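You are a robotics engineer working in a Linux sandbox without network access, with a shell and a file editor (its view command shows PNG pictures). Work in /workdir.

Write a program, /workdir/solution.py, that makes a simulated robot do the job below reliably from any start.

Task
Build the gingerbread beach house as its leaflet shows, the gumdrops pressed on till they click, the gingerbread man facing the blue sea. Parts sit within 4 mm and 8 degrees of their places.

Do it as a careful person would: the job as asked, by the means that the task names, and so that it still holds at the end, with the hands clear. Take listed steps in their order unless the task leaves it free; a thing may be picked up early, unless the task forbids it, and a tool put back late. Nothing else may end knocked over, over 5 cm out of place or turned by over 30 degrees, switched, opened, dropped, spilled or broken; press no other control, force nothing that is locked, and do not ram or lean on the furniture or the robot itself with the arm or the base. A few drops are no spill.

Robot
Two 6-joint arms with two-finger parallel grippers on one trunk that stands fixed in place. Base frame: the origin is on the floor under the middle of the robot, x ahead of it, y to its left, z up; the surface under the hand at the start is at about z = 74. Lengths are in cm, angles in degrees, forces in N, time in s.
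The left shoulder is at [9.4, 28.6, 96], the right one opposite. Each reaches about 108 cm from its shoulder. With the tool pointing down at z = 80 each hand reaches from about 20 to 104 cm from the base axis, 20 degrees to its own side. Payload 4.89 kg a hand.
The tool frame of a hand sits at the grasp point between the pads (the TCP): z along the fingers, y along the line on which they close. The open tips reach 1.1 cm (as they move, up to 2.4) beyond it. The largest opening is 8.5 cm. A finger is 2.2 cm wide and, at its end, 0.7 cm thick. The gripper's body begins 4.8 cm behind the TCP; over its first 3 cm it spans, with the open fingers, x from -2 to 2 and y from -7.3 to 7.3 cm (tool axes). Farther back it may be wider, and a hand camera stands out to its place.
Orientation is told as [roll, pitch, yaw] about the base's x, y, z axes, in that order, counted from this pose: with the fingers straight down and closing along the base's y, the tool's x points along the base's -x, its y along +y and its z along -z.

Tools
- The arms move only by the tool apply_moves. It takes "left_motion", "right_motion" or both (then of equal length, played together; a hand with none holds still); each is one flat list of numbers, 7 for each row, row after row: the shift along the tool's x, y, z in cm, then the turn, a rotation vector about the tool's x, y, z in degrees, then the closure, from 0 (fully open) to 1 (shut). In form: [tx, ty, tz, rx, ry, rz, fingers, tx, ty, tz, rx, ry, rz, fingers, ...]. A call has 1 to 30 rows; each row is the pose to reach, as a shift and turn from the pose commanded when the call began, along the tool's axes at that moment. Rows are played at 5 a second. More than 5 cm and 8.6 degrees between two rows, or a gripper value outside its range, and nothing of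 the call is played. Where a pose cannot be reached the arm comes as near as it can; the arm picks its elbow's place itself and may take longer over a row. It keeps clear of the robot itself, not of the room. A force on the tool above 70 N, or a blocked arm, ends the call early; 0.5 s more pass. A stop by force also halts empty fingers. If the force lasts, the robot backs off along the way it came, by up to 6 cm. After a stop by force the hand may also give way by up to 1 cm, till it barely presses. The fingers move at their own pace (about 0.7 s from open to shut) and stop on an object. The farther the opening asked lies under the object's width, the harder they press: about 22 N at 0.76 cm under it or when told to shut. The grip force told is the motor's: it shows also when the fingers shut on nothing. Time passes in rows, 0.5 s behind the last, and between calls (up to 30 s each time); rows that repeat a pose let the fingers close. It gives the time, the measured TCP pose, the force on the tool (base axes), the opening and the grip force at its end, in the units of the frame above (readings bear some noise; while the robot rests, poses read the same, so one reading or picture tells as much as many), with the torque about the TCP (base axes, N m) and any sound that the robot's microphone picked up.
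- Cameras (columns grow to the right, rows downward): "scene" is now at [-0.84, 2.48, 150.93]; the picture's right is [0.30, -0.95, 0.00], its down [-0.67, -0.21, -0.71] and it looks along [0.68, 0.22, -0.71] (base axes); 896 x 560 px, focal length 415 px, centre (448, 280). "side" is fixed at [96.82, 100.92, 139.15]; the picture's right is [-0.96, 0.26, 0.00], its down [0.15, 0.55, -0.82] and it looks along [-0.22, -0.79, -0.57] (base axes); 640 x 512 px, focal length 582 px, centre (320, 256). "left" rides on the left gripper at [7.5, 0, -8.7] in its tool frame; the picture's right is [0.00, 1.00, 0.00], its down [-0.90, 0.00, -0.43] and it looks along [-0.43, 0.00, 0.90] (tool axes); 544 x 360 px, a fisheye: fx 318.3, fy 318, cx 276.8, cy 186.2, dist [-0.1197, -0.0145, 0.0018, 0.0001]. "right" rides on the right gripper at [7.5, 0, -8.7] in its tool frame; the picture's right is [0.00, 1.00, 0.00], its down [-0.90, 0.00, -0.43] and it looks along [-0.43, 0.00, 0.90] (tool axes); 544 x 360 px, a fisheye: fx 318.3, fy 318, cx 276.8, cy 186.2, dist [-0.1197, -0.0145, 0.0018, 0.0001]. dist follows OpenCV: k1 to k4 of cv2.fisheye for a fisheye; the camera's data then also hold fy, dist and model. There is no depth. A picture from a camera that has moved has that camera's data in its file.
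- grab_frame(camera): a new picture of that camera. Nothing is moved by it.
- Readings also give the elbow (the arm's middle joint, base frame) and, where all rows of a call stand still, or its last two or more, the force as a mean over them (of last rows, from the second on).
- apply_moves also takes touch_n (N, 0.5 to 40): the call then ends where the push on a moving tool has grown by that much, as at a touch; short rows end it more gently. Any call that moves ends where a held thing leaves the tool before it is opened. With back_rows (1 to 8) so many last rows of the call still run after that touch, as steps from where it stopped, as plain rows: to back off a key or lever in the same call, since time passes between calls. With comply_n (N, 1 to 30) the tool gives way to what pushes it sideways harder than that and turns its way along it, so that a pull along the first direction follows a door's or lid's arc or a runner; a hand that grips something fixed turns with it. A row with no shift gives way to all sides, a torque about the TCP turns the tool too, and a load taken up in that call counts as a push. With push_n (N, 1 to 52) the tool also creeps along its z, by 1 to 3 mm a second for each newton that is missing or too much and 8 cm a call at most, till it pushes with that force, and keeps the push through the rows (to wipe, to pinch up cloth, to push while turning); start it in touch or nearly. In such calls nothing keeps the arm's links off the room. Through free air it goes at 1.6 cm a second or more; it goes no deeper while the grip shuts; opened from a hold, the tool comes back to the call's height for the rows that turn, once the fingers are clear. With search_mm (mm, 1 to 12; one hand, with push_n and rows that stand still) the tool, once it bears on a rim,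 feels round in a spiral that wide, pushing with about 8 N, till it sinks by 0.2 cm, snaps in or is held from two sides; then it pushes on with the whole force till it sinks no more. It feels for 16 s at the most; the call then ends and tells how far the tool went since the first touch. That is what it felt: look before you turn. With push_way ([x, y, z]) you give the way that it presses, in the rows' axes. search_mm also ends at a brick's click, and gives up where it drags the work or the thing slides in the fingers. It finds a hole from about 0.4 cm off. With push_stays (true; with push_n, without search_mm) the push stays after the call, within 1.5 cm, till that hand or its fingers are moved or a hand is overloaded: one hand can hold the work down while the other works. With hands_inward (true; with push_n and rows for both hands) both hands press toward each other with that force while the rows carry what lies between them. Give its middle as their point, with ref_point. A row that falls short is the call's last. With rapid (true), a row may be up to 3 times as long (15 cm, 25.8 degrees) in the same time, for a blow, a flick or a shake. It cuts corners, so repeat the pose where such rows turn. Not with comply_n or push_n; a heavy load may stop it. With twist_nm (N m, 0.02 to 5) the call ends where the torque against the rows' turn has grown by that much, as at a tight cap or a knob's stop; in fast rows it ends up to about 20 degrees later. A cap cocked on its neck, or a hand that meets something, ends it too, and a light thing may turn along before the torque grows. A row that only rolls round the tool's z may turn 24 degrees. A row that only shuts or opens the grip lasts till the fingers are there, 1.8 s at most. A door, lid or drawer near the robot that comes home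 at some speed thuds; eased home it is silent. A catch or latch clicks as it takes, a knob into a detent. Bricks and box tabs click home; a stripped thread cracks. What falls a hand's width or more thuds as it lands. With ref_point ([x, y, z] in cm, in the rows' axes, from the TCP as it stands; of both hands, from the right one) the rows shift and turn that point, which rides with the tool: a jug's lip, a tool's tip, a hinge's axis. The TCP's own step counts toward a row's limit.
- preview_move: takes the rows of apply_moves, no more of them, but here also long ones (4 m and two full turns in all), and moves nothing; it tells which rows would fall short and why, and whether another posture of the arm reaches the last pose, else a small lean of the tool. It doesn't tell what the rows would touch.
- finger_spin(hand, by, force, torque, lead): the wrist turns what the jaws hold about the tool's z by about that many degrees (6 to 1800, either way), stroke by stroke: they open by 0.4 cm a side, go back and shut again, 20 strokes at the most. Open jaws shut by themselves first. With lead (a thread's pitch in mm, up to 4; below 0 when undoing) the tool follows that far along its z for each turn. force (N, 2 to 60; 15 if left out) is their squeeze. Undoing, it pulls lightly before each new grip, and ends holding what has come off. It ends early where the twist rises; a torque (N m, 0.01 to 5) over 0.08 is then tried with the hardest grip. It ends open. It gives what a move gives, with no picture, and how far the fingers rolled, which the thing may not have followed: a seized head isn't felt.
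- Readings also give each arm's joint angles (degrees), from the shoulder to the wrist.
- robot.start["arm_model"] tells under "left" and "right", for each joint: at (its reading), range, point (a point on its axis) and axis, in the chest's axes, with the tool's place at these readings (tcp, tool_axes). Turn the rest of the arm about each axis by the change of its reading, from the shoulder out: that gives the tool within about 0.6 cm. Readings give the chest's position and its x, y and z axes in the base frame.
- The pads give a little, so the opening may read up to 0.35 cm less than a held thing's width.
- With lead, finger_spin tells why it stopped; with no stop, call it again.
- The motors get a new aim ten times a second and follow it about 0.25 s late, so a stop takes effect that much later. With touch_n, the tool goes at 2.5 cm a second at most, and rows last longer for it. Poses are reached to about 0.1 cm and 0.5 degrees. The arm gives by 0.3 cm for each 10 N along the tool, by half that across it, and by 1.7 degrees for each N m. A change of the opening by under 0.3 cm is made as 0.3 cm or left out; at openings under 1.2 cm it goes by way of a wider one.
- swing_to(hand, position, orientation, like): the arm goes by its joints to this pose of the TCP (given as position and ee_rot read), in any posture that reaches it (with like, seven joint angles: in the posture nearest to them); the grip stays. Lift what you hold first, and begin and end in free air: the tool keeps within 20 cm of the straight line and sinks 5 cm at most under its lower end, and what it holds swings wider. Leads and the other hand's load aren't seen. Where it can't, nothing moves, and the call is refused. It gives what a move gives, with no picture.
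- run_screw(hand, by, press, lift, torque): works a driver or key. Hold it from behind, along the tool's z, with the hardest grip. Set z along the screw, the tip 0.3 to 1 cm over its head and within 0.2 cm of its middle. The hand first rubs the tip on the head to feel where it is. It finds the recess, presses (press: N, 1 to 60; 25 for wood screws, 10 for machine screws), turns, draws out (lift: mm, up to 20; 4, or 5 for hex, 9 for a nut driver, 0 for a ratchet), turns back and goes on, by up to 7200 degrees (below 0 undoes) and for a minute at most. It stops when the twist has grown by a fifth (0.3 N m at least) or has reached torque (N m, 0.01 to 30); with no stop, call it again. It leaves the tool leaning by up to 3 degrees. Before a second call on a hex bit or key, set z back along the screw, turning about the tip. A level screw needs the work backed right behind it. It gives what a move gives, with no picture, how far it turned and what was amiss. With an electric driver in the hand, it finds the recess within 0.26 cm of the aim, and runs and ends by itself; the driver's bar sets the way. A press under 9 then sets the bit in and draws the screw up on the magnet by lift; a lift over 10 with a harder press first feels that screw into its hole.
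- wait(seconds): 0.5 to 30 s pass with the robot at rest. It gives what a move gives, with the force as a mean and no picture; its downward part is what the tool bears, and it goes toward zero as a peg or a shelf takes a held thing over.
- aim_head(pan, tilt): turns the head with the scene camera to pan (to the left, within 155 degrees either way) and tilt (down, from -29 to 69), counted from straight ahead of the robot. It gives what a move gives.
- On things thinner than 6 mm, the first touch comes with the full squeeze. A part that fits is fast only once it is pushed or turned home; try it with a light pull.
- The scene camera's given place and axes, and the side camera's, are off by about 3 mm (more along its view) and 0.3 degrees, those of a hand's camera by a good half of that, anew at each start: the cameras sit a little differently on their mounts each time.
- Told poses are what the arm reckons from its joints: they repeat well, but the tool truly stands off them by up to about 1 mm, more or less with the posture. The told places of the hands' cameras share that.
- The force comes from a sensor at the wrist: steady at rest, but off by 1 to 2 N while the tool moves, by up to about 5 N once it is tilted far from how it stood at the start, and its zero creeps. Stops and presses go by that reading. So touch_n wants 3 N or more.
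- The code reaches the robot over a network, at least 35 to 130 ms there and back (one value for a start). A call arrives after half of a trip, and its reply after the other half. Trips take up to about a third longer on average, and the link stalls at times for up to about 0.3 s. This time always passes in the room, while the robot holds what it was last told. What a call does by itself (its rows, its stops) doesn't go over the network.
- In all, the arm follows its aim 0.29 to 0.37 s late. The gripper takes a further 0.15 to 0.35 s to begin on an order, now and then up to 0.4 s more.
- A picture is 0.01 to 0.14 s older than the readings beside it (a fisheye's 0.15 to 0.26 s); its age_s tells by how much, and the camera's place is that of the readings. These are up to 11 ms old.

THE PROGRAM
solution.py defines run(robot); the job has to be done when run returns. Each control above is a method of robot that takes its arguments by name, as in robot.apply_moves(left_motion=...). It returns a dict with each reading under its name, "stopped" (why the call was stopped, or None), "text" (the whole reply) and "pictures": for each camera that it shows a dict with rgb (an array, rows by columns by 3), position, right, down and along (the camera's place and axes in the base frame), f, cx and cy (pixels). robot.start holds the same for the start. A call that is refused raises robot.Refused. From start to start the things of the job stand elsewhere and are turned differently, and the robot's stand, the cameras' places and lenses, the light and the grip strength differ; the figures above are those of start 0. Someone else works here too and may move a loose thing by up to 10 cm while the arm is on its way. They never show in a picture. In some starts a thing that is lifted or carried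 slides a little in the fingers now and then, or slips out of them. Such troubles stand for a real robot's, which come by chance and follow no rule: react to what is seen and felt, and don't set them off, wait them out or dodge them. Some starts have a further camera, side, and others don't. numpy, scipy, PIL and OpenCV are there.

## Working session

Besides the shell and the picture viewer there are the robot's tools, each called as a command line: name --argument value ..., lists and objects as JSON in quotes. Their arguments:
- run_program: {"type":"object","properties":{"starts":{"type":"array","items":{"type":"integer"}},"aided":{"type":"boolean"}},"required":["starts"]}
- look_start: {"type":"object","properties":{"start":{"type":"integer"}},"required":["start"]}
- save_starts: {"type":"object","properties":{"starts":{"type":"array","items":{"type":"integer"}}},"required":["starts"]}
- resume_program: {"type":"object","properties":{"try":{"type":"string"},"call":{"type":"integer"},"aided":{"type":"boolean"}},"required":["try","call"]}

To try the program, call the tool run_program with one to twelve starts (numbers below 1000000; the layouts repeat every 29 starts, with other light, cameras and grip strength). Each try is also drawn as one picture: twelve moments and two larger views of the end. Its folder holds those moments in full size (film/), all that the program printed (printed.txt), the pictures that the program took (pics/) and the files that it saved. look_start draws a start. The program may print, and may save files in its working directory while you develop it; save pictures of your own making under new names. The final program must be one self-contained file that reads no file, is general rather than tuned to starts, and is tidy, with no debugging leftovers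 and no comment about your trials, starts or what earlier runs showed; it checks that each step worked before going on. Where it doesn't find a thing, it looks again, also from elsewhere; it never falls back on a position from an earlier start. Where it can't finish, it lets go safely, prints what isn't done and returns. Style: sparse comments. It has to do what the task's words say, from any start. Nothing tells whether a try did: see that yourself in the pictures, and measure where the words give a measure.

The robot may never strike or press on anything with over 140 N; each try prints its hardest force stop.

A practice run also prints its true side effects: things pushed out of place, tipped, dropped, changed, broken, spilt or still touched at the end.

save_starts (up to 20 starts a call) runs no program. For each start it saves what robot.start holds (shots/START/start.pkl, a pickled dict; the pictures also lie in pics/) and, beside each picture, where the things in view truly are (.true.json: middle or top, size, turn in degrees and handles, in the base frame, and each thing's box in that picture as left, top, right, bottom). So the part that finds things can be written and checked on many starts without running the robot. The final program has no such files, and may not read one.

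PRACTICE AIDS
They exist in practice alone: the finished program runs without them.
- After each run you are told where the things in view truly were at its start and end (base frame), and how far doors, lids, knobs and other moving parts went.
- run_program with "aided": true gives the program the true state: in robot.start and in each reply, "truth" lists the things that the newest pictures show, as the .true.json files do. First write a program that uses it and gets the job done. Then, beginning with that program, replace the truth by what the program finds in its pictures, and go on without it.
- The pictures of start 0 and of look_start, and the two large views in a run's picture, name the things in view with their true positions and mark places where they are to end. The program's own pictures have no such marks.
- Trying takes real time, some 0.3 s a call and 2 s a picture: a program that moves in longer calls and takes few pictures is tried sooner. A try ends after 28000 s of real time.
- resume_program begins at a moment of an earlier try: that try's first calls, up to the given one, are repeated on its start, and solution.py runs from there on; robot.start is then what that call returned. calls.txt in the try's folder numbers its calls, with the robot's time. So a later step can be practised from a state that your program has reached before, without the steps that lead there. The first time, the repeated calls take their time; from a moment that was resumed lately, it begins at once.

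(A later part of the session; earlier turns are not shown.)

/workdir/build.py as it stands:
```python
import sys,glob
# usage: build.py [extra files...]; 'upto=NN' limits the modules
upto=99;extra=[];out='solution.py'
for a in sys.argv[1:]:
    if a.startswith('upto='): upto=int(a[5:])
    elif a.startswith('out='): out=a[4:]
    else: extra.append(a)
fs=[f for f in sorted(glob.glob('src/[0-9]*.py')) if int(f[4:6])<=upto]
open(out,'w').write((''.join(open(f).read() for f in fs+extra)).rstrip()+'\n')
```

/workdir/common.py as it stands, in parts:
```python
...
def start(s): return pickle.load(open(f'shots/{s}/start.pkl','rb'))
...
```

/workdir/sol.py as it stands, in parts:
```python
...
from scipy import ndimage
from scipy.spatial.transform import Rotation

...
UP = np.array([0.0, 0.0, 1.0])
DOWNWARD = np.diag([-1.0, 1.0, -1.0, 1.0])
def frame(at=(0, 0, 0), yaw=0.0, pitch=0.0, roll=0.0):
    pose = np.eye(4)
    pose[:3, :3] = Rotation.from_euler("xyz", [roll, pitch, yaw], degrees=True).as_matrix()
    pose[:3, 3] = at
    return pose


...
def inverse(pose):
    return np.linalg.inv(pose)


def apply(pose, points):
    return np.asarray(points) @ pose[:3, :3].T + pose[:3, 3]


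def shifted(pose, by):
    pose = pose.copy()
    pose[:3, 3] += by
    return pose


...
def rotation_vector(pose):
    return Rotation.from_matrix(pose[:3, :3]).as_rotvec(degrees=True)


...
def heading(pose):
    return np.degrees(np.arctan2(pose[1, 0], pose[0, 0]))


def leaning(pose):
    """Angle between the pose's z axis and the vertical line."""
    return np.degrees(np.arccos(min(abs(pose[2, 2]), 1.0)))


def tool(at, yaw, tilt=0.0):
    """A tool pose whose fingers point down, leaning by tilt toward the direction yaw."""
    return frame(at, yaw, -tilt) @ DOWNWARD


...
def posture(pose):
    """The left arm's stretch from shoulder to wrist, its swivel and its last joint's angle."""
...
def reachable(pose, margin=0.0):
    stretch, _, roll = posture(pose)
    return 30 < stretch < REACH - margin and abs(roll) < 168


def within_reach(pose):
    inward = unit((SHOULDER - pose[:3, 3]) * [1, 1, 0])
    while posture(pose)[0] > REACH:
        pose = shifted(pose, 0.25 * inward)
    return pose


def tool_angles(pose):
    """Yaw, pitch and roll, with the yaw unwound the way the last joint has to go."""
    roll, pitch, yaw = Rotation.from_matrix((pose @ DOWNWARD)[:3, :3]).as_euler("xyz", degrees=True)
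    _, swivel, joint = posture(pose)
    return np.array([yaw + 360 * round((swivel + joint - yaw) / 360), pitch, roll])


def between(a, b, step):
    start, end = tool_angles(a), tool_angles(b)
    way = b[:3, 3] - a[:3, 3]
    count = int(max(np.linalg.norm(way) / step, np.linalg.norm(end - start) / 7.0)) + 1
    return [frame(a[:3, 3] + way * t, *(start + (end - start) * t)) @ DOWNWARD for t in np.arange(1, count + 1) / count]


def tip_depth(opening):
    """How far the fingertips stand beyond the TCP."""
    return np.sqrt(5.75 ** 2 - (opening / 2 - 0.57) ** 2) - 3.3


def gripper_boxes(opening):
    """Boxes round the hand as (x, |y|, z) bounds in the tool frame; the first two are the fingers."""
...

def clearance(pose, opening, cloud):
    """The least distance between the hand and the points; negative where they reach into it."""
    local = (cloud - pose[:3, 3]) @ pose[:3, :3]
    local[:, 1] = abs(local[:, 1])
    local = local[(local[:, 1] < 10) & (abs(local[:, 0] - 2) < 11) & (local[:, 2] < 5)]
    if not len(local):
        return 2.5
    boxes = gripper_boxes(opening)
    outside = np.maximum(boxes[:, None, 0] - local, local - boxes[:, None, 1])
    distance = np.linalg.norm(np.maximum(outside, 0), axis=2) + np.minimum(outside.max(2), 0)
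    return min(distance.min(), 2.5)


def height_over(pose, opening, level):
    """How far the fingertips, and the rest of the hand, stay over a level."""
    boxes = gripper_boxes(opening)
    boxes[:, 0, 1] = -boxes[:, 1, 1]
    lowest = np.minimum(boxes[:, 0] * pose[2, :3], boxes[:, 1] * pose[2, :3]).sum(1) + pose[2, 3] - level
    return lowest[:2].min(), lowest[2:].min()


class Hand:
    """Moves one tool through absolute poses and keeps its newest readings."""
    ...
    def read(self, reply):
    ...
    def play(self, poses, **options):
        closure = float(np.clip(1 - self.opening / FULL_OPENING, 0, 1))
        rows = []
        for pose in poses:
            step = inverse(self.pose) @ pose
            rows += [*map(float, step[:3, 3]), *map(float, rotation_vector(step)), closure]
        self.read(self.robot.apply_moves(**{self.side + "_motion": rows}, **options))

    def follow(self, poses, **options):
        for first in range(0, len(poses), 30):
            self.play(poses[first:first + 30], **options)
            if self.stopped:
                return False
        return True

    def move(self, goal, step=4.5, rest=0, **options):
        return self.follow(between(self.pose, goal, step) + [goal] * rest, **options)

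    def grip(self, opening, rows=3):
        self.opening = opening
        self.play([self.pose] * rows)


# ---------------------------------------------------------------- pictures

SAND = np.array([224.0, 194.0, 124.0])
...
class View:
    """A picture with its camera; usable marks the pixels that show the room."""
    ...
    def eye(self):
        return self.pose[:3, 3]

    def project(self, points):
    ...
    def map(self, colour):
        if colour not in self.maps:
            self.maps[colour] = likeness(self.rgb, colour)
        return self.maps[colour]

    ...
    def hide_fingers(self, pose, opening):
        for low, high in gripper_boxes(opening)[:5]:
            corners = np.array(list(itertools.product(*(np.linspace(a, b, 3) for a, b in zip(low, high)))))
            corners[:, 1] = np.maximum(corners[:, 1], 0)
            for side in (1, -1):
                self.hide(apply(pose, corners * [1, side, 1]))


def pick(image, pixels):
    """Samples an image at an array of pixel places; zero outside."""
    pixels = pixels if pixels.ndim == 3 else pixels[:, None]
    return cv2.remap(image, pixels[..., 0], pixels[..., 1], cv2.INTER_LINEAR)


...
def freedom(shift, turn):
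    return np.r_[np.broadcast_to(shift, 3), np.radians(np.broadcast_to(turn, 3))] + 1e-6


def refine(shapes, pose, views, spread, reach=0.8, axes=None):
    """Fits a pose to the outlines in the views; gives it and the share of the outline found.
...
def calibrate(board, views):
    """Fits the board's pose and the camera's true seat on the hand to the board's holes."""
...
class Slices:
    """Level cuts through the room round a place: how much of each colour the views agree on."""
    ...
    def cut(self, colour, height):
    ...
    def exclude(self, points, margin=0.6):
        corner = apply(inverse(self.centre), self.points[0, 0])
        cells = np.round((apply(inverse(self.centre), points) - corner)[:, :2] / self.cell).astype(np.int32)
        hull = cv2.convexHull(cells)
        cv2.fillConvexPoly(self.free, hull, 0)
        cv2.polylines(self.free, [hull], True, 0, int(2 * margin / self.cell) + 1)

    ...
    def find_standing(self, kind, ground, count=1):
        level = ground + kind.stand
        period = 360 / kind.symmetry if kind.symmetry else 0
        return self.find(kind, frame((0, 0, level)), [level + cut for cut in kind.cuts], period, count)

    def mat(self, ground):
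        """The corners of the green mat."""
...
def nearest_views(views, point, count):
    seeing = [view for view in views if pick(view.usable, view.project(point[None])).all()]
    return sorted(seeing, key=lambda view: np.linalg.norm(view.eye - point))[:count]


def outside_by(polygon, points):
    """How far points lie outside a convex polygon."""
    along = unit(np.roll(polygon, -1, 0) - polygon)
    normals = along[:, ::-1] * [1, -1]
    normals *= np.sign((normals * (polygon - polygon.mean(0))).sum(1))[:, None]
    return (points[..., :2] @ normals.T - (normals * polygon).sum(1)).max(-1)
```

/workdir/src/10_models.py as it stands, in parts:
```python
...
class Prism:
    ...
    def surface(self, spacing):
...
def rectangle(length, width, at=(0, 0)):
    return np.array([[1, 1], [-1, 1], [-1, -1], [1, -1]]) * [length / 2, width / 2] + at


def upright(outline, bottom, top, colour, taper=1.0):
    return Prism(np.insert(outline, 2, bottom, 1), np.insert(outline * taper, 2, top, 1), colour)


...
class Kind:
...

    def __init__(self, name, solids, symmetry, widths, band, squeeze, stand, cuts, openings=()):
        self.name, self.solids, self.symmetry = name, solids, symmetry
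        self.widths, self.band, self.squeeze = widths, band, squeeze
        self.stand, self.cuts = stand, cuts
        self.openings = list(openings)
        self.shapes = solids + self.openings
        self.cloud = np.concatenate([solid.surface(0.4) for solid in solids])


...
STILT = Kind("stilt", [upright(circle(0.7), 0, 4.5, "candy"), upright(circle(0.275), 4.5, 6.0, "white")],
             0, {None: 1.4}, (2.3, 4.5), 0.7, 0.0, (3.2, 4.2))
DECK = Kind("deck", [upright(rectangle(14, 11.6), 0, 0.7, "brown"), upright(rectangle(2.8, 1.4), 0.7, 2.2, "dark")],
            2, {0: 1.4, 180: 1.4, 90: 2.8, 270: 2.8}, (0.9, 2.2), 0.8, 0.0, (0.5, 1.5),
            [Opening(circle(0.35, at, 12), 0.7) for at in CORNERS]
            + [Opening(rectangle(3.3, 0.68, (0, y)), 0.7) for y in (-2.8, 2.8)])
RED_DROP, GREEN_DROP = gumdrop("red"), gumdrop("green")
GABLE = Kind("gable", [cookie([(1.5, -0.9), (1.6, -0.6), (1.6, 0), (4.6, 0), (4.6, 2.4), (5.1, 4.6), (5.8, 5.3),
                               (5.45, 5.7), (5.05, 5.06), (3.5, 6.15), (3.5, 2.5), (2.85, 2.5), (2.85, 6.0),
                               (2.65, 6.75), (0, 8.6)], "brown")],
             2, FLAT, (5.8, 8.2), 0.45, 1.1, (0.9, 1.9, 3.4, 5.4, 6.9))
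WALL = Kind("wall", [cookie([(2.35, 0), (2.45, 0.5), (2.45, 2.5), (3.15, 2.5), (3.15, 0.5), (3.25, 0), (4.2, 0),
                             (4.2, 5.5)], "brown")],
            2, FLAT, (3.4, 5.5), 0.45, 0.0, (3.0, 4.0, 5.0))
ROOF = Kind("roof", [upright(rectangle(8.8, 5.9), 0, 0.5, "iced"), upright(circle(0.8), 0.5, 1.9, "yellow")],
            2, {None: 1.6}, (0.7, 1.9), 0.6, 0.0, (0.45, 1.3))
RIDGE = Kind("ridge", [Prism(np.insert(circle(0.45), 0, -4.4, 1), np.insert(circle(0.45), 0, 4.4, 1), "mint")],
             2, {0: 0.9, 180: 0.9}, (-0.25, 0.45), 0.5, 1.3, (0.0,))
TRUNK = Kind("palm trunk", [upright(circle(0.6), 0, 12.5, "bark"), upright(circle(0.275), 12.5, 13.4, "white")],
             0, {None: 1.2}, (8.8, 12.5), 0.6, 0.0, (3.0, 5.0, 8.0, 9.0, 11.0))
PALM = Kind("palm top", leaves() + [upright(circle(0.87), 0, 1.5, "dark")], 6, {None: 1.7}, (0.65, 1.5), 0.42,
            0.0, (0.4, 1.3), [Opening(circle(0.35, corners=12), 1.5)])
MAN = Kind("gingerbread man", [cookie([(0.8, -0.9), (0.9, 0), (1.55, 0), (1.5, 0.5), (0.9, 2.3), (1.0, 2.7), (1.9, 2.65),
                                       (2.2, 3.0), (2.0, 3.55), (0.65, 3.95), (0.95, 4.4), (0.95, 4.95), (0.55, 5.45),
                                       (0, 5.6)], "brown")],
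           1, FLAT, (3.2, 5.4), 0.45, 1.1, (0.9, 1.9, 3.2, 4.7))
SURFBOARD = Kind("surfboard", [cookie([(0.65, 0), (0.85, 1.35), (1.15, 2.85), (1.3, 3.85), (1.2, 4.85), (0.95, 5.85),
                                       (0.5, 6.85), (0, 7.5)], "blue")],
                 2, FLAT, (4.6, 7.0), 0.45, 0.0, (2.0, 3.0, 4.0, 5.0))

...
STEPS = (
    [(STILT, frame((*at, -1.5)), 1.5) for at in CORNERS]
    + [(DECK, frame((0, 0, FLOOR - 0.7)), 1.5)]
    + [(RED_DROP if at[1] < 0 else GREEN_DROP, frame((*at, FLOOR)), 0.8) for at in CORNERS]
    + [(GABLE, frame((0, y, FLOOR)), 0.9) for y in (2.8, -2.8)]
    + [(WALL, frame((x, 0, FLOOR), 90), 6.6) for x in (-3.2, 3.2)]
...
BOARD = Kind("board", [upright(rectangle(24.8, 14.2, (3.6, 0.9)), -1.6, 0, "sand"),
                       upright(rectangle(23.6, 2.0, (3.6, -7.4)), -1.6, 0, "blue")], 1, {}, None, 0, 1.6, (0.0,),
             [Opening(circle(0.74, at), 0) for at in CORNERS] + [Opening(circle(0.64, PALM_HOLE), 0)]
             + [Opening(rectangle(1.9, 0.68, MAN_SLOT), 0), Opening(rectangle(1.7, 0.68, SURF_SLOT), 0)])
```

View /workdir/v/m.png

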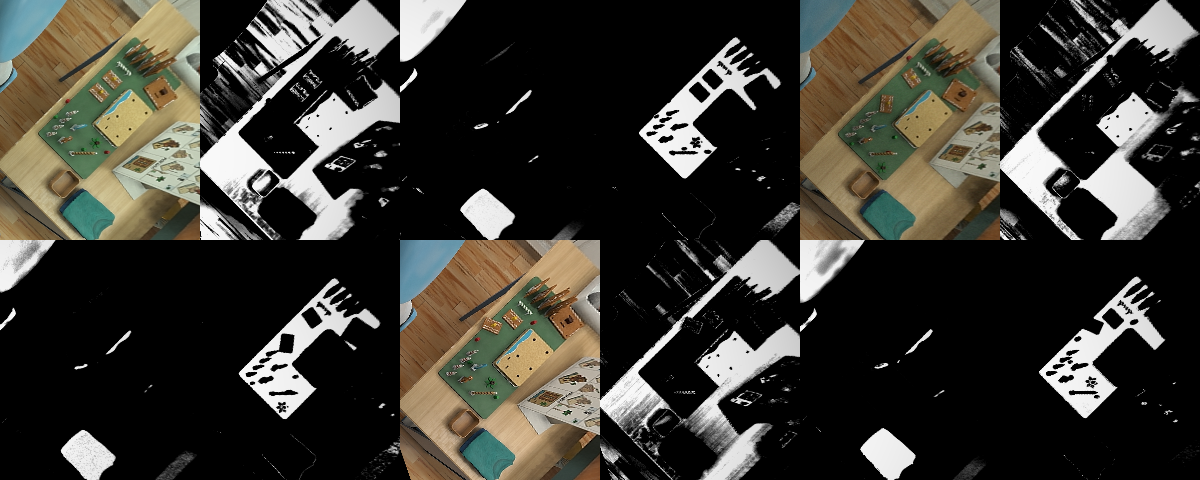

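```bash
cd /workdir && python3 - <<'EOF'
s=open('src/00_geom.py').read()
s=s.replace("from scipy.spatial.transform","from scipy.spatial import cKDTree\nfrom scipy.spatial.transform")
open('src/00_geom.py','w').write(s)
s=open('src/10_models.py').read()
s=s.replace("stand, cuts, openings=()):","stand, cuts, openings=(), holder=None):")
s=s.replace("        self.stand, self.cuts = stand, cuts\n","        self.stand, self.cuts = stand, cuts\n        self.holder = holder and upright(rectangle(*holder), -stand, 1.15 - stand, \"white\").surface(0.4)\n")
s=s.replace("0.7, 0.0, (3.2, 4.2))","0.7, 0.0, (3.2, 4.2), holder=(2.0, 2.0))")
s=s.replace("1.1, (0.9, 1.9, 3.4, 5.4, 6.9))","1.1, (0.9, 1.9, 3.4, 5.4, 6.9), holder=(7.0, 2.0))")
s=s.replace("0.0, (3.0, 4.0, 5.0))\nROOF","0.0, (3.0, 4.0, 5.0), holder=(4.2, 2.0))\nROOF")
s=s.replace("1.3, (0.0,))","1.3, (0.0,), holder=(7.0, 1.8))")
s=s.replace("(3.0, 5.0, 8.0, 9.0, 11.0))","(3.0, 5.0, 8.0, 9.0, 11.0), holder=(1.9, 1.9))")
s=s.replace("(0.9, 1.9, 3.2, 4.7))","(0.9, 1.9, 3.2, 4.7), holder=(3.6, 1.9))")
s=s.replace("(2.0, 3.0, 4.0, 5.0))","(2.0, 3.0, 4.0, 5.0), holder=(3.4, 1.9))")
open('src/10_models.py','w').write(s)
EOF
cat > src/40_plan.py <<'EOF'
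# ---------------------------------------------------------------- choosing grasps

TILTS = (0, 8, -8, 14, -14, 20, -20, 26, -26, 32, -32, 38, -38, 44, -44, 50, -50, 56, -56)
PAD = np.array(list(itertools.product(np.linspace(-1.1, 1.1, 12), np.linspace(0, 3.7, 38))))


def grasp_pose(band, width, yaw, tilt, centre=(0, 0)):
    """The tool pose, over a part's origin, whose pads cover the band of heights evenly."""
    sin, cos = np.sin(np.radians(tilt)), np.cos(np.radians(tilt))
    tip = band[0] + 1.1 * abs(sin)
    ahead, heights = PAD[:, 0] * cos - PAD[:, 1] * sin, tip + PAD[:, 0] * sin + PAD[:, 1] * cos
    tips = frame((*centre, 0), yaw) @ tool((-ahead[heights < band[1]].mean(), 0, tip), 0, tilt)
    return tips @ frame((0, 0, -tip_depth(width)))


def grasps(kind):
    """All grasps of a standing part, as (tool pose in its frame, width)."""
    widths = {yaw: kind.widths[None] for yaw in range(0, 360, 15)} if None in kind.widths else kind.widths
    return [(grasp_pose(kind.band, width, yaw, tilt), width) for yaw, width in widths.items() for tilt in TILTS]


def turns(kind):
    count = kind.symmetry or 24
    return [frame(yaw=360 * i / count) for i in range(count)]


class Site:
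    """Rates tool poses at one spot: reach, lean, and room on the way down."""

    def __init__(self, cloud, spot, ground, rise):
        self.cloud = cloud[np.linalg.norm(cloud - spot, axis=1) < 32]
        self.ground, self.rise, self.costs = ground, rise, {}

    def cost(self, pose, opening):
        key = (np.round(pose, 2) + 0.0).tobytes()
        if key not in self.costs:
            self.costs[key] = self.rate(pose, opening)
        return self.costs[key]

    def rate(self, pose, opening):
        top = shifted(pose, self.rise * UP)
        if not (reachable(pose) and reachable(top)) or pose[2, 2] > -0.5:
            return np.inf
        room = height_over(pose, opening, self.ground)[1] - 0.5
        for lift in (0, 1.5, 3, 5, 7.5):
            if room > 0.1:
                room = min(room, clearance(shifted(pose, lift * UP), opening, self.cloud))
        if room <= 0.1:
            return np.inf
        stretch, _, roll = posture(top)
        return (leaning(pose) / 30) ** 2 + 4 * max(1.5 - room, 0) ** 2 + max(stretch - 78, 0) / 3 + abs(roll) / 200


def best_grasp(options, own, pose, places, here, there):
    """The cheapest (cost, grasp, width, place) that works both where the part is and where it goes."""
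    rated = []
    for grasp, width in options:
        if clearance(grasp, width + SPARE, own) > 0.08:
            rated.append((here.cost(pose @ grasp, width + SPARE), grasp, width))
    best = (np.inf, None, None, None)
    for cost, grasp, width in sorted(rated, key=lambda entry: entry[0]):
        if cost >= best[0]:
            break
        for place in places:
            total = cost + there.cost(place @ grasp, width + SPARE)
            if total < best[0]:
                best = (total, grasp, width, place)
    return best


SPARE = 1.2

EOF
cat > src/50_task.py <<'EOF'
# ---------------------------------------------------------------- the job


class Trouble(Exception):
    pass


class Part:
    def __init__(self, kind, pose):
        self.kind, self.pose, self.place = kind, pose, None

    def cloud(self):
        return apply(self.pose, self.kind.cloud)


class Builder:
    def __init__(self, robot):
        self.robot = robot
        self.hand = Hand(robot, "left")
        self.mount = inverse(self.hand.pose) @ View(robot.start["pictures"]["left"]).told
        self.fix, self.balance = np.eye(4), 1.0
        self.ground = 74.9
        self.parts, self.fixed, self.held = [], [], None
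        self.surroundings = np.zeros((0, 3))

    # ---- looking

    def snap(self):
        view = View(self.robot.grab_frame(camera="left")["pictures"]["left"], self.balance)
        view.pose = view.told @ self.fix
        view.tool = view.told @ inverse(self.mount)
        view.hide_fingers(view.tool, self.hand.width)
        return view

    def view_pose(self, point, yaw, distance, tilt=0):
        """A reachable tool pose whose camera looks at the point."""
        for more in range(0, 22, 3):
            pose = tool((0, 0, 0), yaw, tilt + more * np.sign(np.cos(np.radians(yaw))))
            pose = shifted(pose, point - apply(pose @ self.mount, (0, 0, distance)))
            if reachable(pose, 0.5):
                break
        return within_reach(pose)

    def look_from(self, pose):
        self.hand.move(pose, rest=2)
        return self.snap()

    def find_board(self):
        other = Hand(self.robot, "right")
        other.move(tool((40, -40, 110), 0))
        self.hand.move(tool((40, 55, 110), 0), rest=2)
        scene = Slices([View(self.robot.grab_frame(camera="scene")["pictures"]["scene"])], frame((75, 20, 0)), 100, 120, 0.5)
        self.mat = scene.mat(self.ground)
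        scene.free[outside_by(self.mat, scene.points) > 0] = 0
        board = scene.find_standing(BOARD, self.ground)[0][1]
        middle = apply(board, (3.6, -0.8, 0))
        views = [self.look_from(self.view_pose(middle, yaw, distance, tilt)) for yaw, distance, tilt in (
            (100, 24, 0), (55, 23, -10), (5, 23, 0), (-45, 22, -15), (-45, 27, 15), (-100, 23, 0), (-150, 24, -10))]
        sand = apply(board, np.insert(np.mgrid[-3:3:0.5, -3:3:0.5].reshape(2, -1).T, 2, 0, 1))
        self.balance = SAND / np.median([pick(view.rgb, view.project(sand)) for view in views], axis=(0, 1, 2))
        for view in views:
            view.rgb *= self.balance
        board = Slices(views, board, 44, 36).find_standing(BOARD, self.ground)[0][1]
        board = refine(BOARD.openings, board, views, freedom(1.5, (0, 0, 5)), 1.2)[0]
        self.board, self.fix, share = calibrate(board, views)
        self.ground = self.board[2, 3] - BOARD.stand
        log('board', self.board[:3, 3], heading(self.board), self.fix[:3, 3], share)
        return views

    def survey(self, views):
        sides = np.roll(self.mat, -1, 0) - self.mat
        lengths = np.linalg.norm(sides, axis=1)
        long = sides[lengths.argmax()]
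        centre = frame((*self.mat.mean(0), self.ground), np.degrees(np.arctan2(long[1], long[0])))
        if centre[0, 1] < 0:
            centre = centre @ frame(yaw=180)
        length, width, facing = lengths.max(), lengths.min(), heading(centre) + 90
        spots = [(x, y, 0) for y, order in ((-0.25, 1), (0.25, -1)) for x in np.linspace(0.4, -0.4, 5)[::order]]
        spots = [(0.4, 0.25, -90), (0.35, -0.3, -90), (0.1, -0.1, -90), (-0.25, -0.25, -90)] + spots[::-1] + [
            (0.42, -0.25, 90), (0.3, 0.25, 90), (0.05, -0.3, 90), (-0.3, -0.35, 90), (-0.35, -0.05, 90), (-0.3, 0.2, 90)]
        spots.sort(key=lambda spot: spot[2])
        for x, y, turn in spots:
            yaw = (facing + turn + 180) % 360 - 180
            views.append(self.look_from(self.view_pose(apply(centre, (x * length, y * width, 0)), yaw, 29)))
        slices = Slices(views, centre, length + 14, width + 14)
        self.mat = slices.mat(self.ground)
        slices.free[outside_by(self.mat, slices.points) > 6] = 0
        slices.exclude(apply(self.board, BOARD.cloud))
        self.fixed = [apply(self.board, BOARD.cloud)]
        for kind in (DECK, ROOF, PALM, GABLE, WALL, SURFBOARD, TRUNK, MAN, STILT, RIDGE, RED_DROP, GREEN_DROP):
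            count = sum(step[0] is kind for step in STEPS)
            rated = []
            for score, pose in slices.find_standing(kind, self.ground, count + 3):
                near = nearest_views(views, pose[:3, 3] + kind.cuts[-1] * UP, 8)
                pose, share = refine(kind.shapes, pose, near, freedom((1, 1, 0.5), (0, 0, 5)), 0.5)
                rated.append((score * share, pose))
            for score, pose in sorted(rated, key=lambda entry: -entry[0])[:count]:
                log('found', kind.name, score, unkit(pose[:3, 3]), heading(pose))
                self.parts.append(Part(kind, pose))
                slices.exclude(self.parts[-1].cloud())
                if kind.holder is not None:
                    self.fixed.append(apply(pose, kind.holder))
        self.map_surroundings(Slices(views, centre, length + 40, width + 40, 1.0))

    def map_surroundings(self, slices):
        """Whatever is not bare table beside and behind the mat counts as tall."""
        for part in self.parts:
            slices.exclude(part.cloud(), 2.0)
        behind = apply(inverse(slices.centre), slices.points)[..., 1] > apply(
            inverse(slices.centre), np.insert(self.mat, 2, 0, 1))[:, 1].min() + 3
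        taken = (slices.cut("sand", self.ground - 0.9) < 0.45) & (outside_by(self.mat, slices.points) > 1)
        taken = ndimage.binary_opening(taken & behind & (slices.free > 0), iterations=2)
        depth = ndimage.distance_transform_edt(taken)
        self.surroundings = np.concatenate([
            slices.points[(depth >= ring) & (depth < ring + 1.2)] * [1, 1, 0] + (self.ground + height) * UP
            for height in range(0, 33, 2) for ring in [max(1, (height - 6) / 2.5)]])

    def obstacles(self, but=None):
        return np.concatenate([self.surroundings] + self.fixed + [p.cloud() for p in self.parts if p is not but])

    # ---- moving

    def travel(self, goal, rest=2):
        """Goes up, across and down, no higher than the things on the way call for."""
        hand = self.hand
        cloud = self.obstacles(self.held)
        tree = cKDTree(cloud)
        load = apply(self.in_hand, self.held.kind.cloud[::3]) if self.held else np.zeros((0, 3))

        def clear(pose):
            carried = apply(pose, load)
            return (min(height_over(pose, hand.opening, self.ground)) > 1.0 and clearance(pose, hand.opening, cloud) > 1.0
                    and (carried[:, 2] > self.ground + 1.5).all()
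                    and np.isinf(tree.query(carried, distance_upper_bound=1.0)[0]).all())

        for lift in np.arange(0, 24, 1.5):
            level = min(hand.pose[2, 3], goal[2, 3]) + lift
            first, last = (within_reach(shifted(pose, max(level - pose[2, 3], 0) * UP)) for pose in (hand.pose, goal))
            if all(clear(within_reach(pose)) for pose in between(first, last, 1.5)):
                break
        log('travel lift', lift)
        way = between(hand.pose, first, 3) + [within_reach(pose) for pose in between(first, last, 4)] + between(last, goal, 2.5)
        hand.follow(way + [goal] * rest)
        if hand.stopped:
            raise Trouble("the hand was stopped on its way")

    def plan(self, part, place, depth, fussy=True):
        kind = part.kind
        cloud = self.obstacles(part)
        here = Site(cloud, part.pose[:3, 3], self.ground, 2.5)
        there = Site(cloud, (self.board @ place)[:3, 3], self.ground, depth + 1)
        places = [self.board @ place @ turn for turn in turns(kind)]
        return best_grasp(grasps(kind), kind.cloud, part.pose, places, here, there)

    def do_step(self, kind, place, depth):
        hand = self.hand
        plans = [(self.plan(part, place, depth), part) for part in self.parts if part.kind is kind and part.place is None]
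        (cost, grasp, width, goal), part = min(plans, key=lambda entry: entry[0][0])
        if grasp is None:
            raise Trouble("no grasp for " + kind.name)
        final = inverse(self.board) @ goal
        pose = part.pose @ grasp
        log('\nSTEP', kind.name, cost, unkit(part.pose[:3, 3]), tool_angles(pose), tool_angles(goal @ grasp))
        hand.opening = max(width + SPARE, 3.5)
        hover = within_reach(pose @ frame((0, 0, -(kind.cloud[:, 2].max() - kind.band[0]) - 3)))
        side = within_reach(shifted(hover @ frame((0, 5, 0)), 3 * UP))
        self.travel(side)
        views = [self.snap()]
        self.travel(hover)
        views.append(self.snap())
        found, share = refine(kind.shapes, part.pose, views, freedom((0.5, 0.5, 0.15), (0.5, 0.5, 3)), 0.5)
        log('relook', share, found[:3, 3] - part.pose[:3, 3], rotation_vector(found @ inverse(part.pose)))
        part.pose = found
        pose = part.pose @ grasp
        hand.opening = width + SPARE
        hand.move(shifted(pose, (kind.cloud[:, 2].max() - kind.band[0] + 0.8) * UP), rest=1)
        hand.move(pose, step=0.5, touch_n=5, rest=1)
        log('at grasp', (pose - hand.pose)[:3, 3])
        hand.grip(max(width - kind.squeeze, 0))
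        self.held, self.in_hand = part, inverse(hand.pose) @ part.pose
        self.in_hand[1, 3] = inverse(grasp)[1, 3]
        self.robot.watch = kind.name, hand
        self.snap()
        hand.move(shifted(hand.pose, 3 * UP), step=0.8, rest=1)
        self.snap()
        seat = self.board @ final @ inverse(self.in_hand)
        self.travel(shifted(seat, (depth + 2.0) * UP))
        view = self.snap()
        board, share = refine(BOARD.openings, self.board, [view], freedom((0.2, 0.2, 0), (0, 0, 0.2)), 0.3)
        log('board again', share, board[:3, 3] - self.board[:3, 3])
        above = shifted(seat, (depth + 0.4) * UP)
        hand.move(above, step=0.8, rest=1)
        hand.move(above, rest=1)
        hand.move(shifted(seat, -0.4 * UP), step=0.2, touch_n=4)
        hand.grip(hand.opening, 2)
        log('short', (hand.pose - seat)[:3, 3], hand.force)
        if hand.pose[2, 3] - seat[2, 3] > 0.35 or "gumdrop" in kind.name:
            hand.play([hand.pose] * 3, push_n=15, search_mm=3, push_way=[float(x) for x in -hand.pose[2, :3]])
            log('searched', (hand.pose - seat)[:3, 3], hand.force, hand.reply['text'][:60], hand.reply['text'][-330:])
        self.snap()
        hand.grip(width + SPARE)
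        self.robot.watch = None
        self.held, part.pose, part.place = None, self.board @ final, final
        hand.move(shifted(hand.pose, (kind.cloud[:, 2].max() - kind.band[0] + 3) * UP), step=1.2, rest=2)
        view = self.snap()
        found, share = refine(kind.shapes, part.pose, [view], freedom((0.5, 0.5, 0.3), (2, 2, 3)), 0.4)
        log('placed', share, (inverse(self.board) @ found - final)[:3, 3], rotation_vector(found @ inverse(part.pose)))


EOF
cat > exp/log.py <<'EOF'
import time
LOG=open('log.txt','w')
def fmt(x):
    return str(np.round(x,2).tolist()) if isinstance(x,(np.ndarray,np.floating,float)) else str(x)
def log(*a):
    LOG.write(' '.join(map(fmt,a))+'\n');LOG.flush()
def kit(u,v,z):
    k=np.sqrt(.5);return np.array([80-k*u+k*v,25-k*u-k*v,z])
def unkit(X):
    k=np.sqrt(.5);X=np.asarray(X,float);return np.stack([-k*(X[...,0]-80)-k*(X[...,1]-25),k*(X[...,0]-80)-k*(X[...,1]-25),X[...,2]],-1)
class Spy:
    def __init__(s,r):
        s.r=r;s.start=r.start;s.Refused=r.Refused;s.n=0;s.watch=None;s.keys=set(r.start);s.truth=r.start.get('truth',[]);s.t0=time.time();s.pics=0
    def __getattr__(s,k):
        def f(**kw):
            o=getattr(s.r,k)(**kw);s.n+=1
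            new={a:o[a] for a in o if a not in s.keys and 'mean' not in a and 'joints allow' not in a}
            T=o.get('truth') or []
            if T: s.truth=T
            if k=='grab_frame':
                s.pics+=1;log(f'  #{s.n} pic',kw['camera'],s.pics);return o
            rows=len(kw.get('left_motion',[]))//7;x=''
            if s.watch and T:
                roll,pitch,yaw=o['left_ee_rot'];P=frame(o['left_position'],yaw,pitch,roll)@DOWNWARD
                C=[t for t in T if s.watch[0].split()[-1] in t['name']]
                if C:
                    t=min(C,key=lambda t:np.linalg.norm(t['centre']-P[:3,3]));x=f"held {fmt(apply(inverse(P),t['centre']))} y{t['yaw']-round(yaw):.0f} t{t['tilt']}"
            log(f'  #{s.n} t{o["clock"]:.0f}/{time.time()-s.t0:.0f}',rows,{a:b for a,b in kw.items() if 'motion' not in a and a!='push_way'} or '',unkit(o['left_position']),'F',o.get('left_mean force',o['left_force']),'w',o['left_grip_width'],o['left_finger_force'],(o['stopped'] or '')[:60],new or '',x)
            return o
        return f
EOF
cat > exp/run1.py <<'EOF'
def run(robot):
    robot=Spy(robot);b=Builder(robot)
    b.survey(b.find_board())
    for step in STEPS:
        try: b.do_step(*step)
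        except Trouble as e: log('TROUBLE',e);print(e);return
    b.travel(tool((60,25,105),-45));robot.grab_frame(camera='scene')
    for t in robot.truth: log(t['name'],unkit(t['centre'])-[-5.55,9.32,0],t['yaw'],t['tilt'],t['foot_top_z'])
EOF
python3 build.py exp/log.py exp/run1.py && cat > exp/fake.py <<'EOF'
# planner dry run on saved detections
import sys,os;sys.path.insert(0,'/workdir');sys.path.insert(0,'/workdir/exp')
from off import *
import solution as S
cal=pickle.load(open('exp/cal.pkl','rb'))
K={k.name:k for k,_,_ in S.STEPS}
for s in map(int,sys.argv[1:]):
    b=S.Builder.__new__(S.Builder);b.board,fix=cal[s];b.ground=b.board[2,3]-1.6
    b.parts=[S.Part(K[n],P) for n,P in pickle.load(open(f'exp/found{s}.pkl','rb'))]
    b.fixed=[apply(b.board,BOARD.cloud)]+[apply(p.pose,p.kind.holder) for p in b.parts if p.kind.holder is not None]
    V=views(f'runs/008_start{s}',b.board)
    for v in V: v.pose=v.told@fix
    c=b.board@frame((4,-9.3,0));b.mat=Slices(V,c,84,48).mat(b.ground);b.map_surroundings(Slices(V,c,110,74,1.0));out=[];t=time.time()
    for kind,place,depth in S.STEPS:
        (cost,g,w,goal),p=min([(b.plan(p,place,depth),p) for p in b.parts if p.kind is kind and p.place is None],key=lambda e:e[0][0])
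        if g is None: out.append(kind.name+' NONE');goal=b.board@place
        else: out.append(f"{kind.name[:5]} {cost:.1f} {np.round(tool_angles(p.pose@g)[:2]).astype(int).tolist()}>{np.round(tool_angles(goal@g)[:2]).astype(int).tolist()}")
        p.pose=goal;p.place=place
    print(s,len(b.surroundings),round(time.time()-t),' | '.join(out))
EOF
python3 build.py out=sol.py upto=40; python3 exp/fake.py 119 120 123
```

```text
119 3335 52 stilt 2.4 [0, -14]>[0, -14] | stilt 2.1 [0, -8]>[0, -8] | stilt 2.1 [0, -8]>[-15, -8] | stilt 2.1 [-15, 8]>[0, 8] | deck 5.5 [-135, 38]>[-135, 38] | green 5.9 [0, -14]>[0, -14] | red g 5.5 [0, 8]>[90, 8] | green 5.8 [29, 0]>[-15, 0] | red g 5.2 [-45, -8]>[0, -8] | gable 0.9 [45, -14]>[45, -14] | gable 1.5 [45, -20]>[45, -20] | wall 2.3 [45, 0]>[-45, 0] | wall 1.6 [45, 0]>[-45, 0] | roof 2.3 [-15, -26]>[-7, -6] | roof 2.0 [-45, 0]>[-45, 0] | ridge 13.7 [-45, -8]>[-45, -8] | palm  0.0 [-30, 0]>[-15, 0] | palm  0.7 [-30, -8]>[0, -8] | ginge 10.3 [45, -56]>[45, -56] | surfb 3.4 [46, 8]>[45, 8]
120 4093 48 stilt 2.4 [0, -14]>[0, -14] | stilt 2.1 [0, -8]>[0, -8] | stilt 2.1 [-15, -8]>[-15, -8] | stilt 2.2 [-45, 0]>[0, 0] | deck 4.6 [24, -38]>[45, -38] | green 6.6 [-150, -14]>[0, -14] | red g 5.9 [-105, -8]>[-90, -8] | green 6.2 [-60, 0]>[-15, 0] | red g 5.9 [-45, -8]>[0, -8] | gable 0.9 [45, -14]>[45, -14] | gable 1.5 [45, -20]>[45, -20] | wall 2.3 [45, 0]>[-45, 0] | wall 1.5 [45, 0]>[-45, 0] | roof 2.3 [-15, -26]>[-7, -6] | roof 1.9 [52, 0]>[-45, 0] | ridge 13.3 [-45, -8]>[-45, -8] | palm  0.0 [-31, 0]>[-15, 0] | palm  0.7 [5, -8]>[-15, -8] | ginge 10.3 [45, -56]>[45, -56] | surfb 3.4 [45, 8]>[45, 8]
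123 3971 49 stilt 2.4 [0, -14]>[0, -14] | stilt 2.1 [0, -8]>[0, -8] | stilt 2.1 [0, -8]>[-15, -8] | stilt 2.1 [-15, 8]>[0, 8] | deck 5.5 [-135, 38]>[-135, 38] | green 5.9 [0, -14]>[0, -14] | red g 5.6 [-15, -8]>[-90, -8] | green 6.1 [-45, -8]>[-15, -8] | red g 5.4 [-45, -8]>[0, -8] | gable 0.9 [45, -14]>[45, -14] | gable 1.5 [45, -20]>[45, -20] | wall 2.3 [45, 0]>[-45, 0] | wall 1.6 [45, 0]>[-45, 0] | roof 2.3 [-15, -26]>[-7, -6] | roof 2.0 [-45, 0]>[-45, 0] | ridge 13.7 [-45, -8]>[-45, -8] | palm  0.0 [-30, 0]>[-15, 0] | palm  0.7 [-30, -8]>[0, -8] | ginge 10.3 [46, -56]>[45, -56] | surfb 3.4 [45, 8]>[45, 8]
```

```bash
cd /workdir && python3 - <<'EOF'
s=open('src/20_motion.py').read()
a=s.index('def clearance');b=s.index('def height_over')
s=s[:a]+'''def clearances(pose, opening, cloud):
    """For each of the hand's boxes, its distance from the points; negative where they reach into it."""
    local = (cloud - pose[:3, 3]).astype(np.float32) @ pose[:3, :3].astype(np.float32)
    x, y, z = local[:, 0], abs(local[:, 1]), local[:, 2]
    near = (y < 9.5) & (x > -8.5) & (x < 12) & (z < 4.5)
    x, y, z = x[near], y[near], z[near]
    rooms = []
    for low, high in gripper_boxes(opening).astype(np.float32):
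        slab = (z > low[2] - 2) & (z < high[2] + 2) & (y < high[1] + 2)
        out = np.array([np.maximum(a - v[slab], v[slab] - b) for a, b, v in zip(low, high, (x, y, z))])
        rooms.append((np.linalg.norm(np.maximum(out, 0), axis=0) + np.minimum(out.max(0), 0)).min(initial=2.0))
    return np.array(rooms)


'''+s[b:]
open('src/20_motion.py','w').write(s)
s=open('src/40_plan.py').read()
a=s.index('        room = height_over');b=s.index('def best_grasp')
s=s[:a]+'''        rooms = np.full(len(COMFORT), 2.0)
        rooms[-1] = height_over(pose, opening, self.ground)[1] - 0.5
        for lift in (0, 1.5, 3, 5, 7.5):
            rooms = np.minimum(rooms, clearances(shifted(pose, lift * UP), opening, self.cloud))
            if rooms.min() <= 0.1:
                return np.inf
        stretch, _, roll = posture(top)
        tightness = (np.maximum(1 - rooms / COMFORT, 0) ** 2).max()
        return (leaning(pose) / 30) ** 2 + 8 * tightness + max(stretch - 78, 0) / 3 + abs(roll) / 200


'''+s[b:]
s=s.replace("clearance(grasp, width + SPARE, own) > 0.08","clearances(grasp, width + SPARE, own).min() > 0.08")
s=s.replace("\n\nSPARE = 1.2\n","\n").replace("PAD = ","SPARE = 1.2\nCOMFORT = np.array([0.2, 0.7, 0.9, 0.9, 1.2, 1.2, 1.5, 1.5, 1.8])\nPAD = ")
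s=s.replace("< 32]","< 24]")
open('src/40_plan.py','w').write(s)
s=open('src/50_task.py').read()
s=s.replace("clearance(pose, hand.opening, cloud) > 1.0","clearances(pose, hand.opening, cloud).min() > 1.0")
open('src/50_task.py','w').write(s)
s=open('exp/fake.py').read()
s=s.replace("        p.pose=goal;","""        if kind is S.MAN and os.environ.get('DBG'):
            for t_ in (20,32,38,44,50):
              for yw in (0,180):
                G=S.grasp_pose(kind.band,.6,yw,t_*(1 if yw else -1));print(t_,yw,np.round(np.min([S.clearances(shifted(b.board@place@G,l*UP),1.8,b.obstacles(p)) for l in (0,1.5,3,5,7.5)],0),1),np.round(S.clearances(p.pose@G,1.8,b.obstacles(p)),1),np.round(posture(b.board@place@G)))
        p.pose=goal;""")
open('exp/fake.py','w').write(s)
EOF
python3 build.py exp/log.py exp/run1.py; python3 build.py out=sol.py upto=40; DBG=1 python3 exp/fake.py 119
```

```text
20 0 [ 2.   1.6  0.6  0.3 -0.6 -0.8  2.   2.   2. ] [2. 2. 2. 2. 2. 2. 2. 2. 2.] [  63.  -16. -121.]
20 180 [ 2.   1.6  0.6  0.3 -0.6 -0.8  2.   2.   2. ] [2. 2. 2. 2. 2. 2. 2. 2. 2.] [ 63. -16.  59.]
32 0 [ 2.   1.6  1.   0.9 -0.6 -0.3  2.   2.   2. ] [2. 2. 2. 2. 2. 2. 2. 2. 2.] [  61.  -19. -120.]
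32 180 [ 2.   1.6  1.   0.9 -0.6 -0.3  2.   2.   2. ] [2. 2. 2. 2. 2. 2. 2. 2. 2.] [ 61. -19.  60.]
38 0 [ 2.   1.6  1.3  0.9 -0.4  0.2  2.   2.   2. ] [2. 2. 2. 2. 2. 2. 2. 2. 2.] [  61.  -20. -120.]
38 180 [ 2.   1.6  1.3  0.9 -0.4  0.2  2.   2.   2. ] [2. 2. 2. 2. 2. 2. 2. 2. 2.] [ 61. -20.  60.]
44 0 [ 2.   1.6  1.5  0.9 -0.1  0.9  2.   2.   2. ] [2. 2. 2. 2. 2. 2. 2. 2. 2.] [  60.  -22. -121.]
44 180 [ 2.   1.6  1.5  0.9 -0.1  0.9  2.   2.   2. ] [2. 2. 2. 2. 2. 2. 2. 2. 2.] [ 60. -22.  59.]
50 0 [2.  1.6 1.7 0.9 0.2 1.3 2.  2.  2. ] [2. 2. 2. 2. 2. 2. 2. 2. 2.] [  60.  -23. -122.]
50 180 [2.  1.6 1.7 0.9 0.2 1.3 2.  2.  2. ] [2. 2. 2. 2. 2. 2. 2. 2. 2.] [ 60. -23.  58.]
119 3335 17 stilt 0.5 [-15, -14]>[0, -14] | stilt 0.1 [0, 0]>[0, 0] | stilt 0.0 [-15, 0]>[-15, 0] | stilt 0.1 [-15, 0]>[0, 0] | deck 5.5 [-135, 38]>[-135, 38] | green 0.5 [-1, -14]>[0, -14] | red g 0.0 [0, 0]>[0, 0] | green 0.1 [0, 0]>[-15, 0] | red g 0.1 [-45, 0]>[0, 0] | gable 0.9 [45, -14]>[45, -14] | gable 1.5 [45, -20]>[45, -20] | wall 1.5 [45, 0]>[-45, 0] | wall 0.8 [45, 0]>[-45, 0] | roof 1.4 [0, -26]>[5, 0] | roof 1.0 [15, 14]>[14, -16] | ridge 1.1 [-45, -8]>[-45, -8] | palm  0.0 [-30, 0]>[-15, 0] | palm  0.1 [-30, 0]>[0, 0] | ginge 9.1 [45, -56]>[45, -56] | surfb 1.6 [46, 8]>[45, 8]
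```

```bash
cd /workdir && python3 - <<'EOF'
s=open('src/40_plan.py').read()
s=s.replace('''        for lift in (0, 1.5, 3, 5, 7.5):
            rooms = np.minimum(rooms, clearances(shifted(pose, lift * UP), opening, self.cloud))
''','''        hover = backed(top, BACK)
        for passed in (pose, backed(pose, 2.5), backed(pose, 5), top, backed(top, BACK / 2), hover, shifted(hover, 3 * UP)):
            rooms = np.minimum(rooms, clearances(passed, opening, self.cloud))
''')
s=s.replace("def grasp_pose",'''def backed(pose, by):
    return shifted(pose, -by * pose[:3, 2])


def grasp_pose''')
s=s.replace("SPARE = 1.2","SPARE, BACK = 1.2, 3.5")
s=s.replace("return (leaning(pose) / 30) ** 2 + 8 * tightness","low_camera = max(-pose[2, 0] - 0.45, 0)\n        return (leaning(pose) / 30) ** 2 + 4 * low_camera + 8 * tightness")
open('src/40_plan.py','w').write(s)
s=open('src/50_task.py').read()
s=s.replace("self.ground, 2.5)","self.ground, 1.6)").replace("self.ground, depth + 1)","self.ground, depth + 0.4)")
s=s.replace("hover = within_reach(pose @ frame((0, 0, -(kind.cloud[:, 2].max() - kind.band[0]) - 3)))","over = kind.cloud[:, 2].max() - kind.band[0]\n        hover = within_reach(backed(pose, over + 3))")
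s=s.replace("hand.move(shifted(pose, (kind.cloud[:, 2].max() - kind.band[0] + 0.8) * UP), rest=1)","hand.move(backed(pose, over + 0.8), rest=1)")
s=s.replace("hand.move(shifted(hand.pose, 3 * UP), step=0.8, rest=1)","top = shifted(hand.pose, 1.6 * UP)\n        hand.follow(between(hand.pose, top, 0.6) + between(top, backed(top, BACK), 1.5) + [backed(top, BACK)])")
s=s.replace("self.travel(shifted(seat, (depth + 2.0) * UP))","self.travel(backed(shifted(seat, (depth + 0.4) * UP), BACK))")
s=s.replace("hand.move(shifted(hand.pose, (kind.cloud[:, 2].max() - kind.band[0] + 3) * UP), step=1.2, rest=2)","hand.move(backed(hand.pose, over + 3), step=1.2, rest=2)")
open('src/50_task.py','w').write(s)
EOF
python3 build.py exp/log.py exp/run1.py; python3 build.py out=sol.py upto=40; python3 exp/fake.py 119 127; python3 -c "
from sol import *
print(tool((0,0,0),0,30)[2,0])"
```

```text
119 3335 25 stilt 0.5 [-15, -14]>[0, -14] | stilt 0.1 [0, 0]>[0, 0] | stilt 0.0 [-15, 0]>[-15, 0] | stilt 0.1 [-15, 0]>[0, 0] | deck 5.6 [-135, 38]>[-135, 38] | green 0.5 [-1, -14]>[0, -14] | red g 0.0 [0, 0]>[0, 0] | green 0.1 [0, 0]>[-15, 0] | red g 0.1 [-45, 0]>[0, 0] | gable 0.9 [45, -14]>[45, -14] | gable 1.5 [45, -20]>[45, -20] | wall 1.5 [45, 0]>[-45, 0] | wall 0.7 [45, 0]>[-45, 0] | roof 1.4 [0, -26]>[5, 0] | roof 1.0 [15, 14]>[14, -16] | ridge 1.1 [-45, -8]>[-45, -8] | palm  0.0 [-30, 0]>[-15, 0] | palm  0.1 [-30, 0]>[0, 0] | ginge 8.8 [-135, 56]>[-135, 56] | surfb 1.6 [46, 8]>[45, 8]
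127 3633 23 stilt 0.5 [-15, -14]>[0, -14] | stilt 0.1 [0, 0]>[0, 0] | stilt 0.0 [-15, 0]>[-15, 0] | stilt 0.1 [-15, 0]>[0, 0] | deck 6.9 [-142, 44]>[135, 44] | green 0.6 [-30, -14]>[0, -14] | red g 0.0 [0, 0]>[0, 0] | green 0.1 [-15, 0]>[-15, 0] | red g 0.1 [30, 0]>[0, 0] | gable 0.9 [45, -14]>[45, -14] | gable 1.5 [45, -20]>[45, -20] | wall 1.4 [45, 0]>[-45, 0] | wall 0.7 [45, 0]>[-45, 0] | roof 1.4 [15, -26]>[18, 5] | roof 1.1 [37, 14]>[15, -16] | ridge 1.1 [-45, -8]>[-45, -8] | palm  0.0 [-30, 0]>[-15, 0] | palm  0.1 [-29, 0]>[0, 0] | ginge 8.8 [-135, 56]>[-135, 56] | surfb 1.6 [45, 8]>[45, 8]
-0.49999999999999994
```

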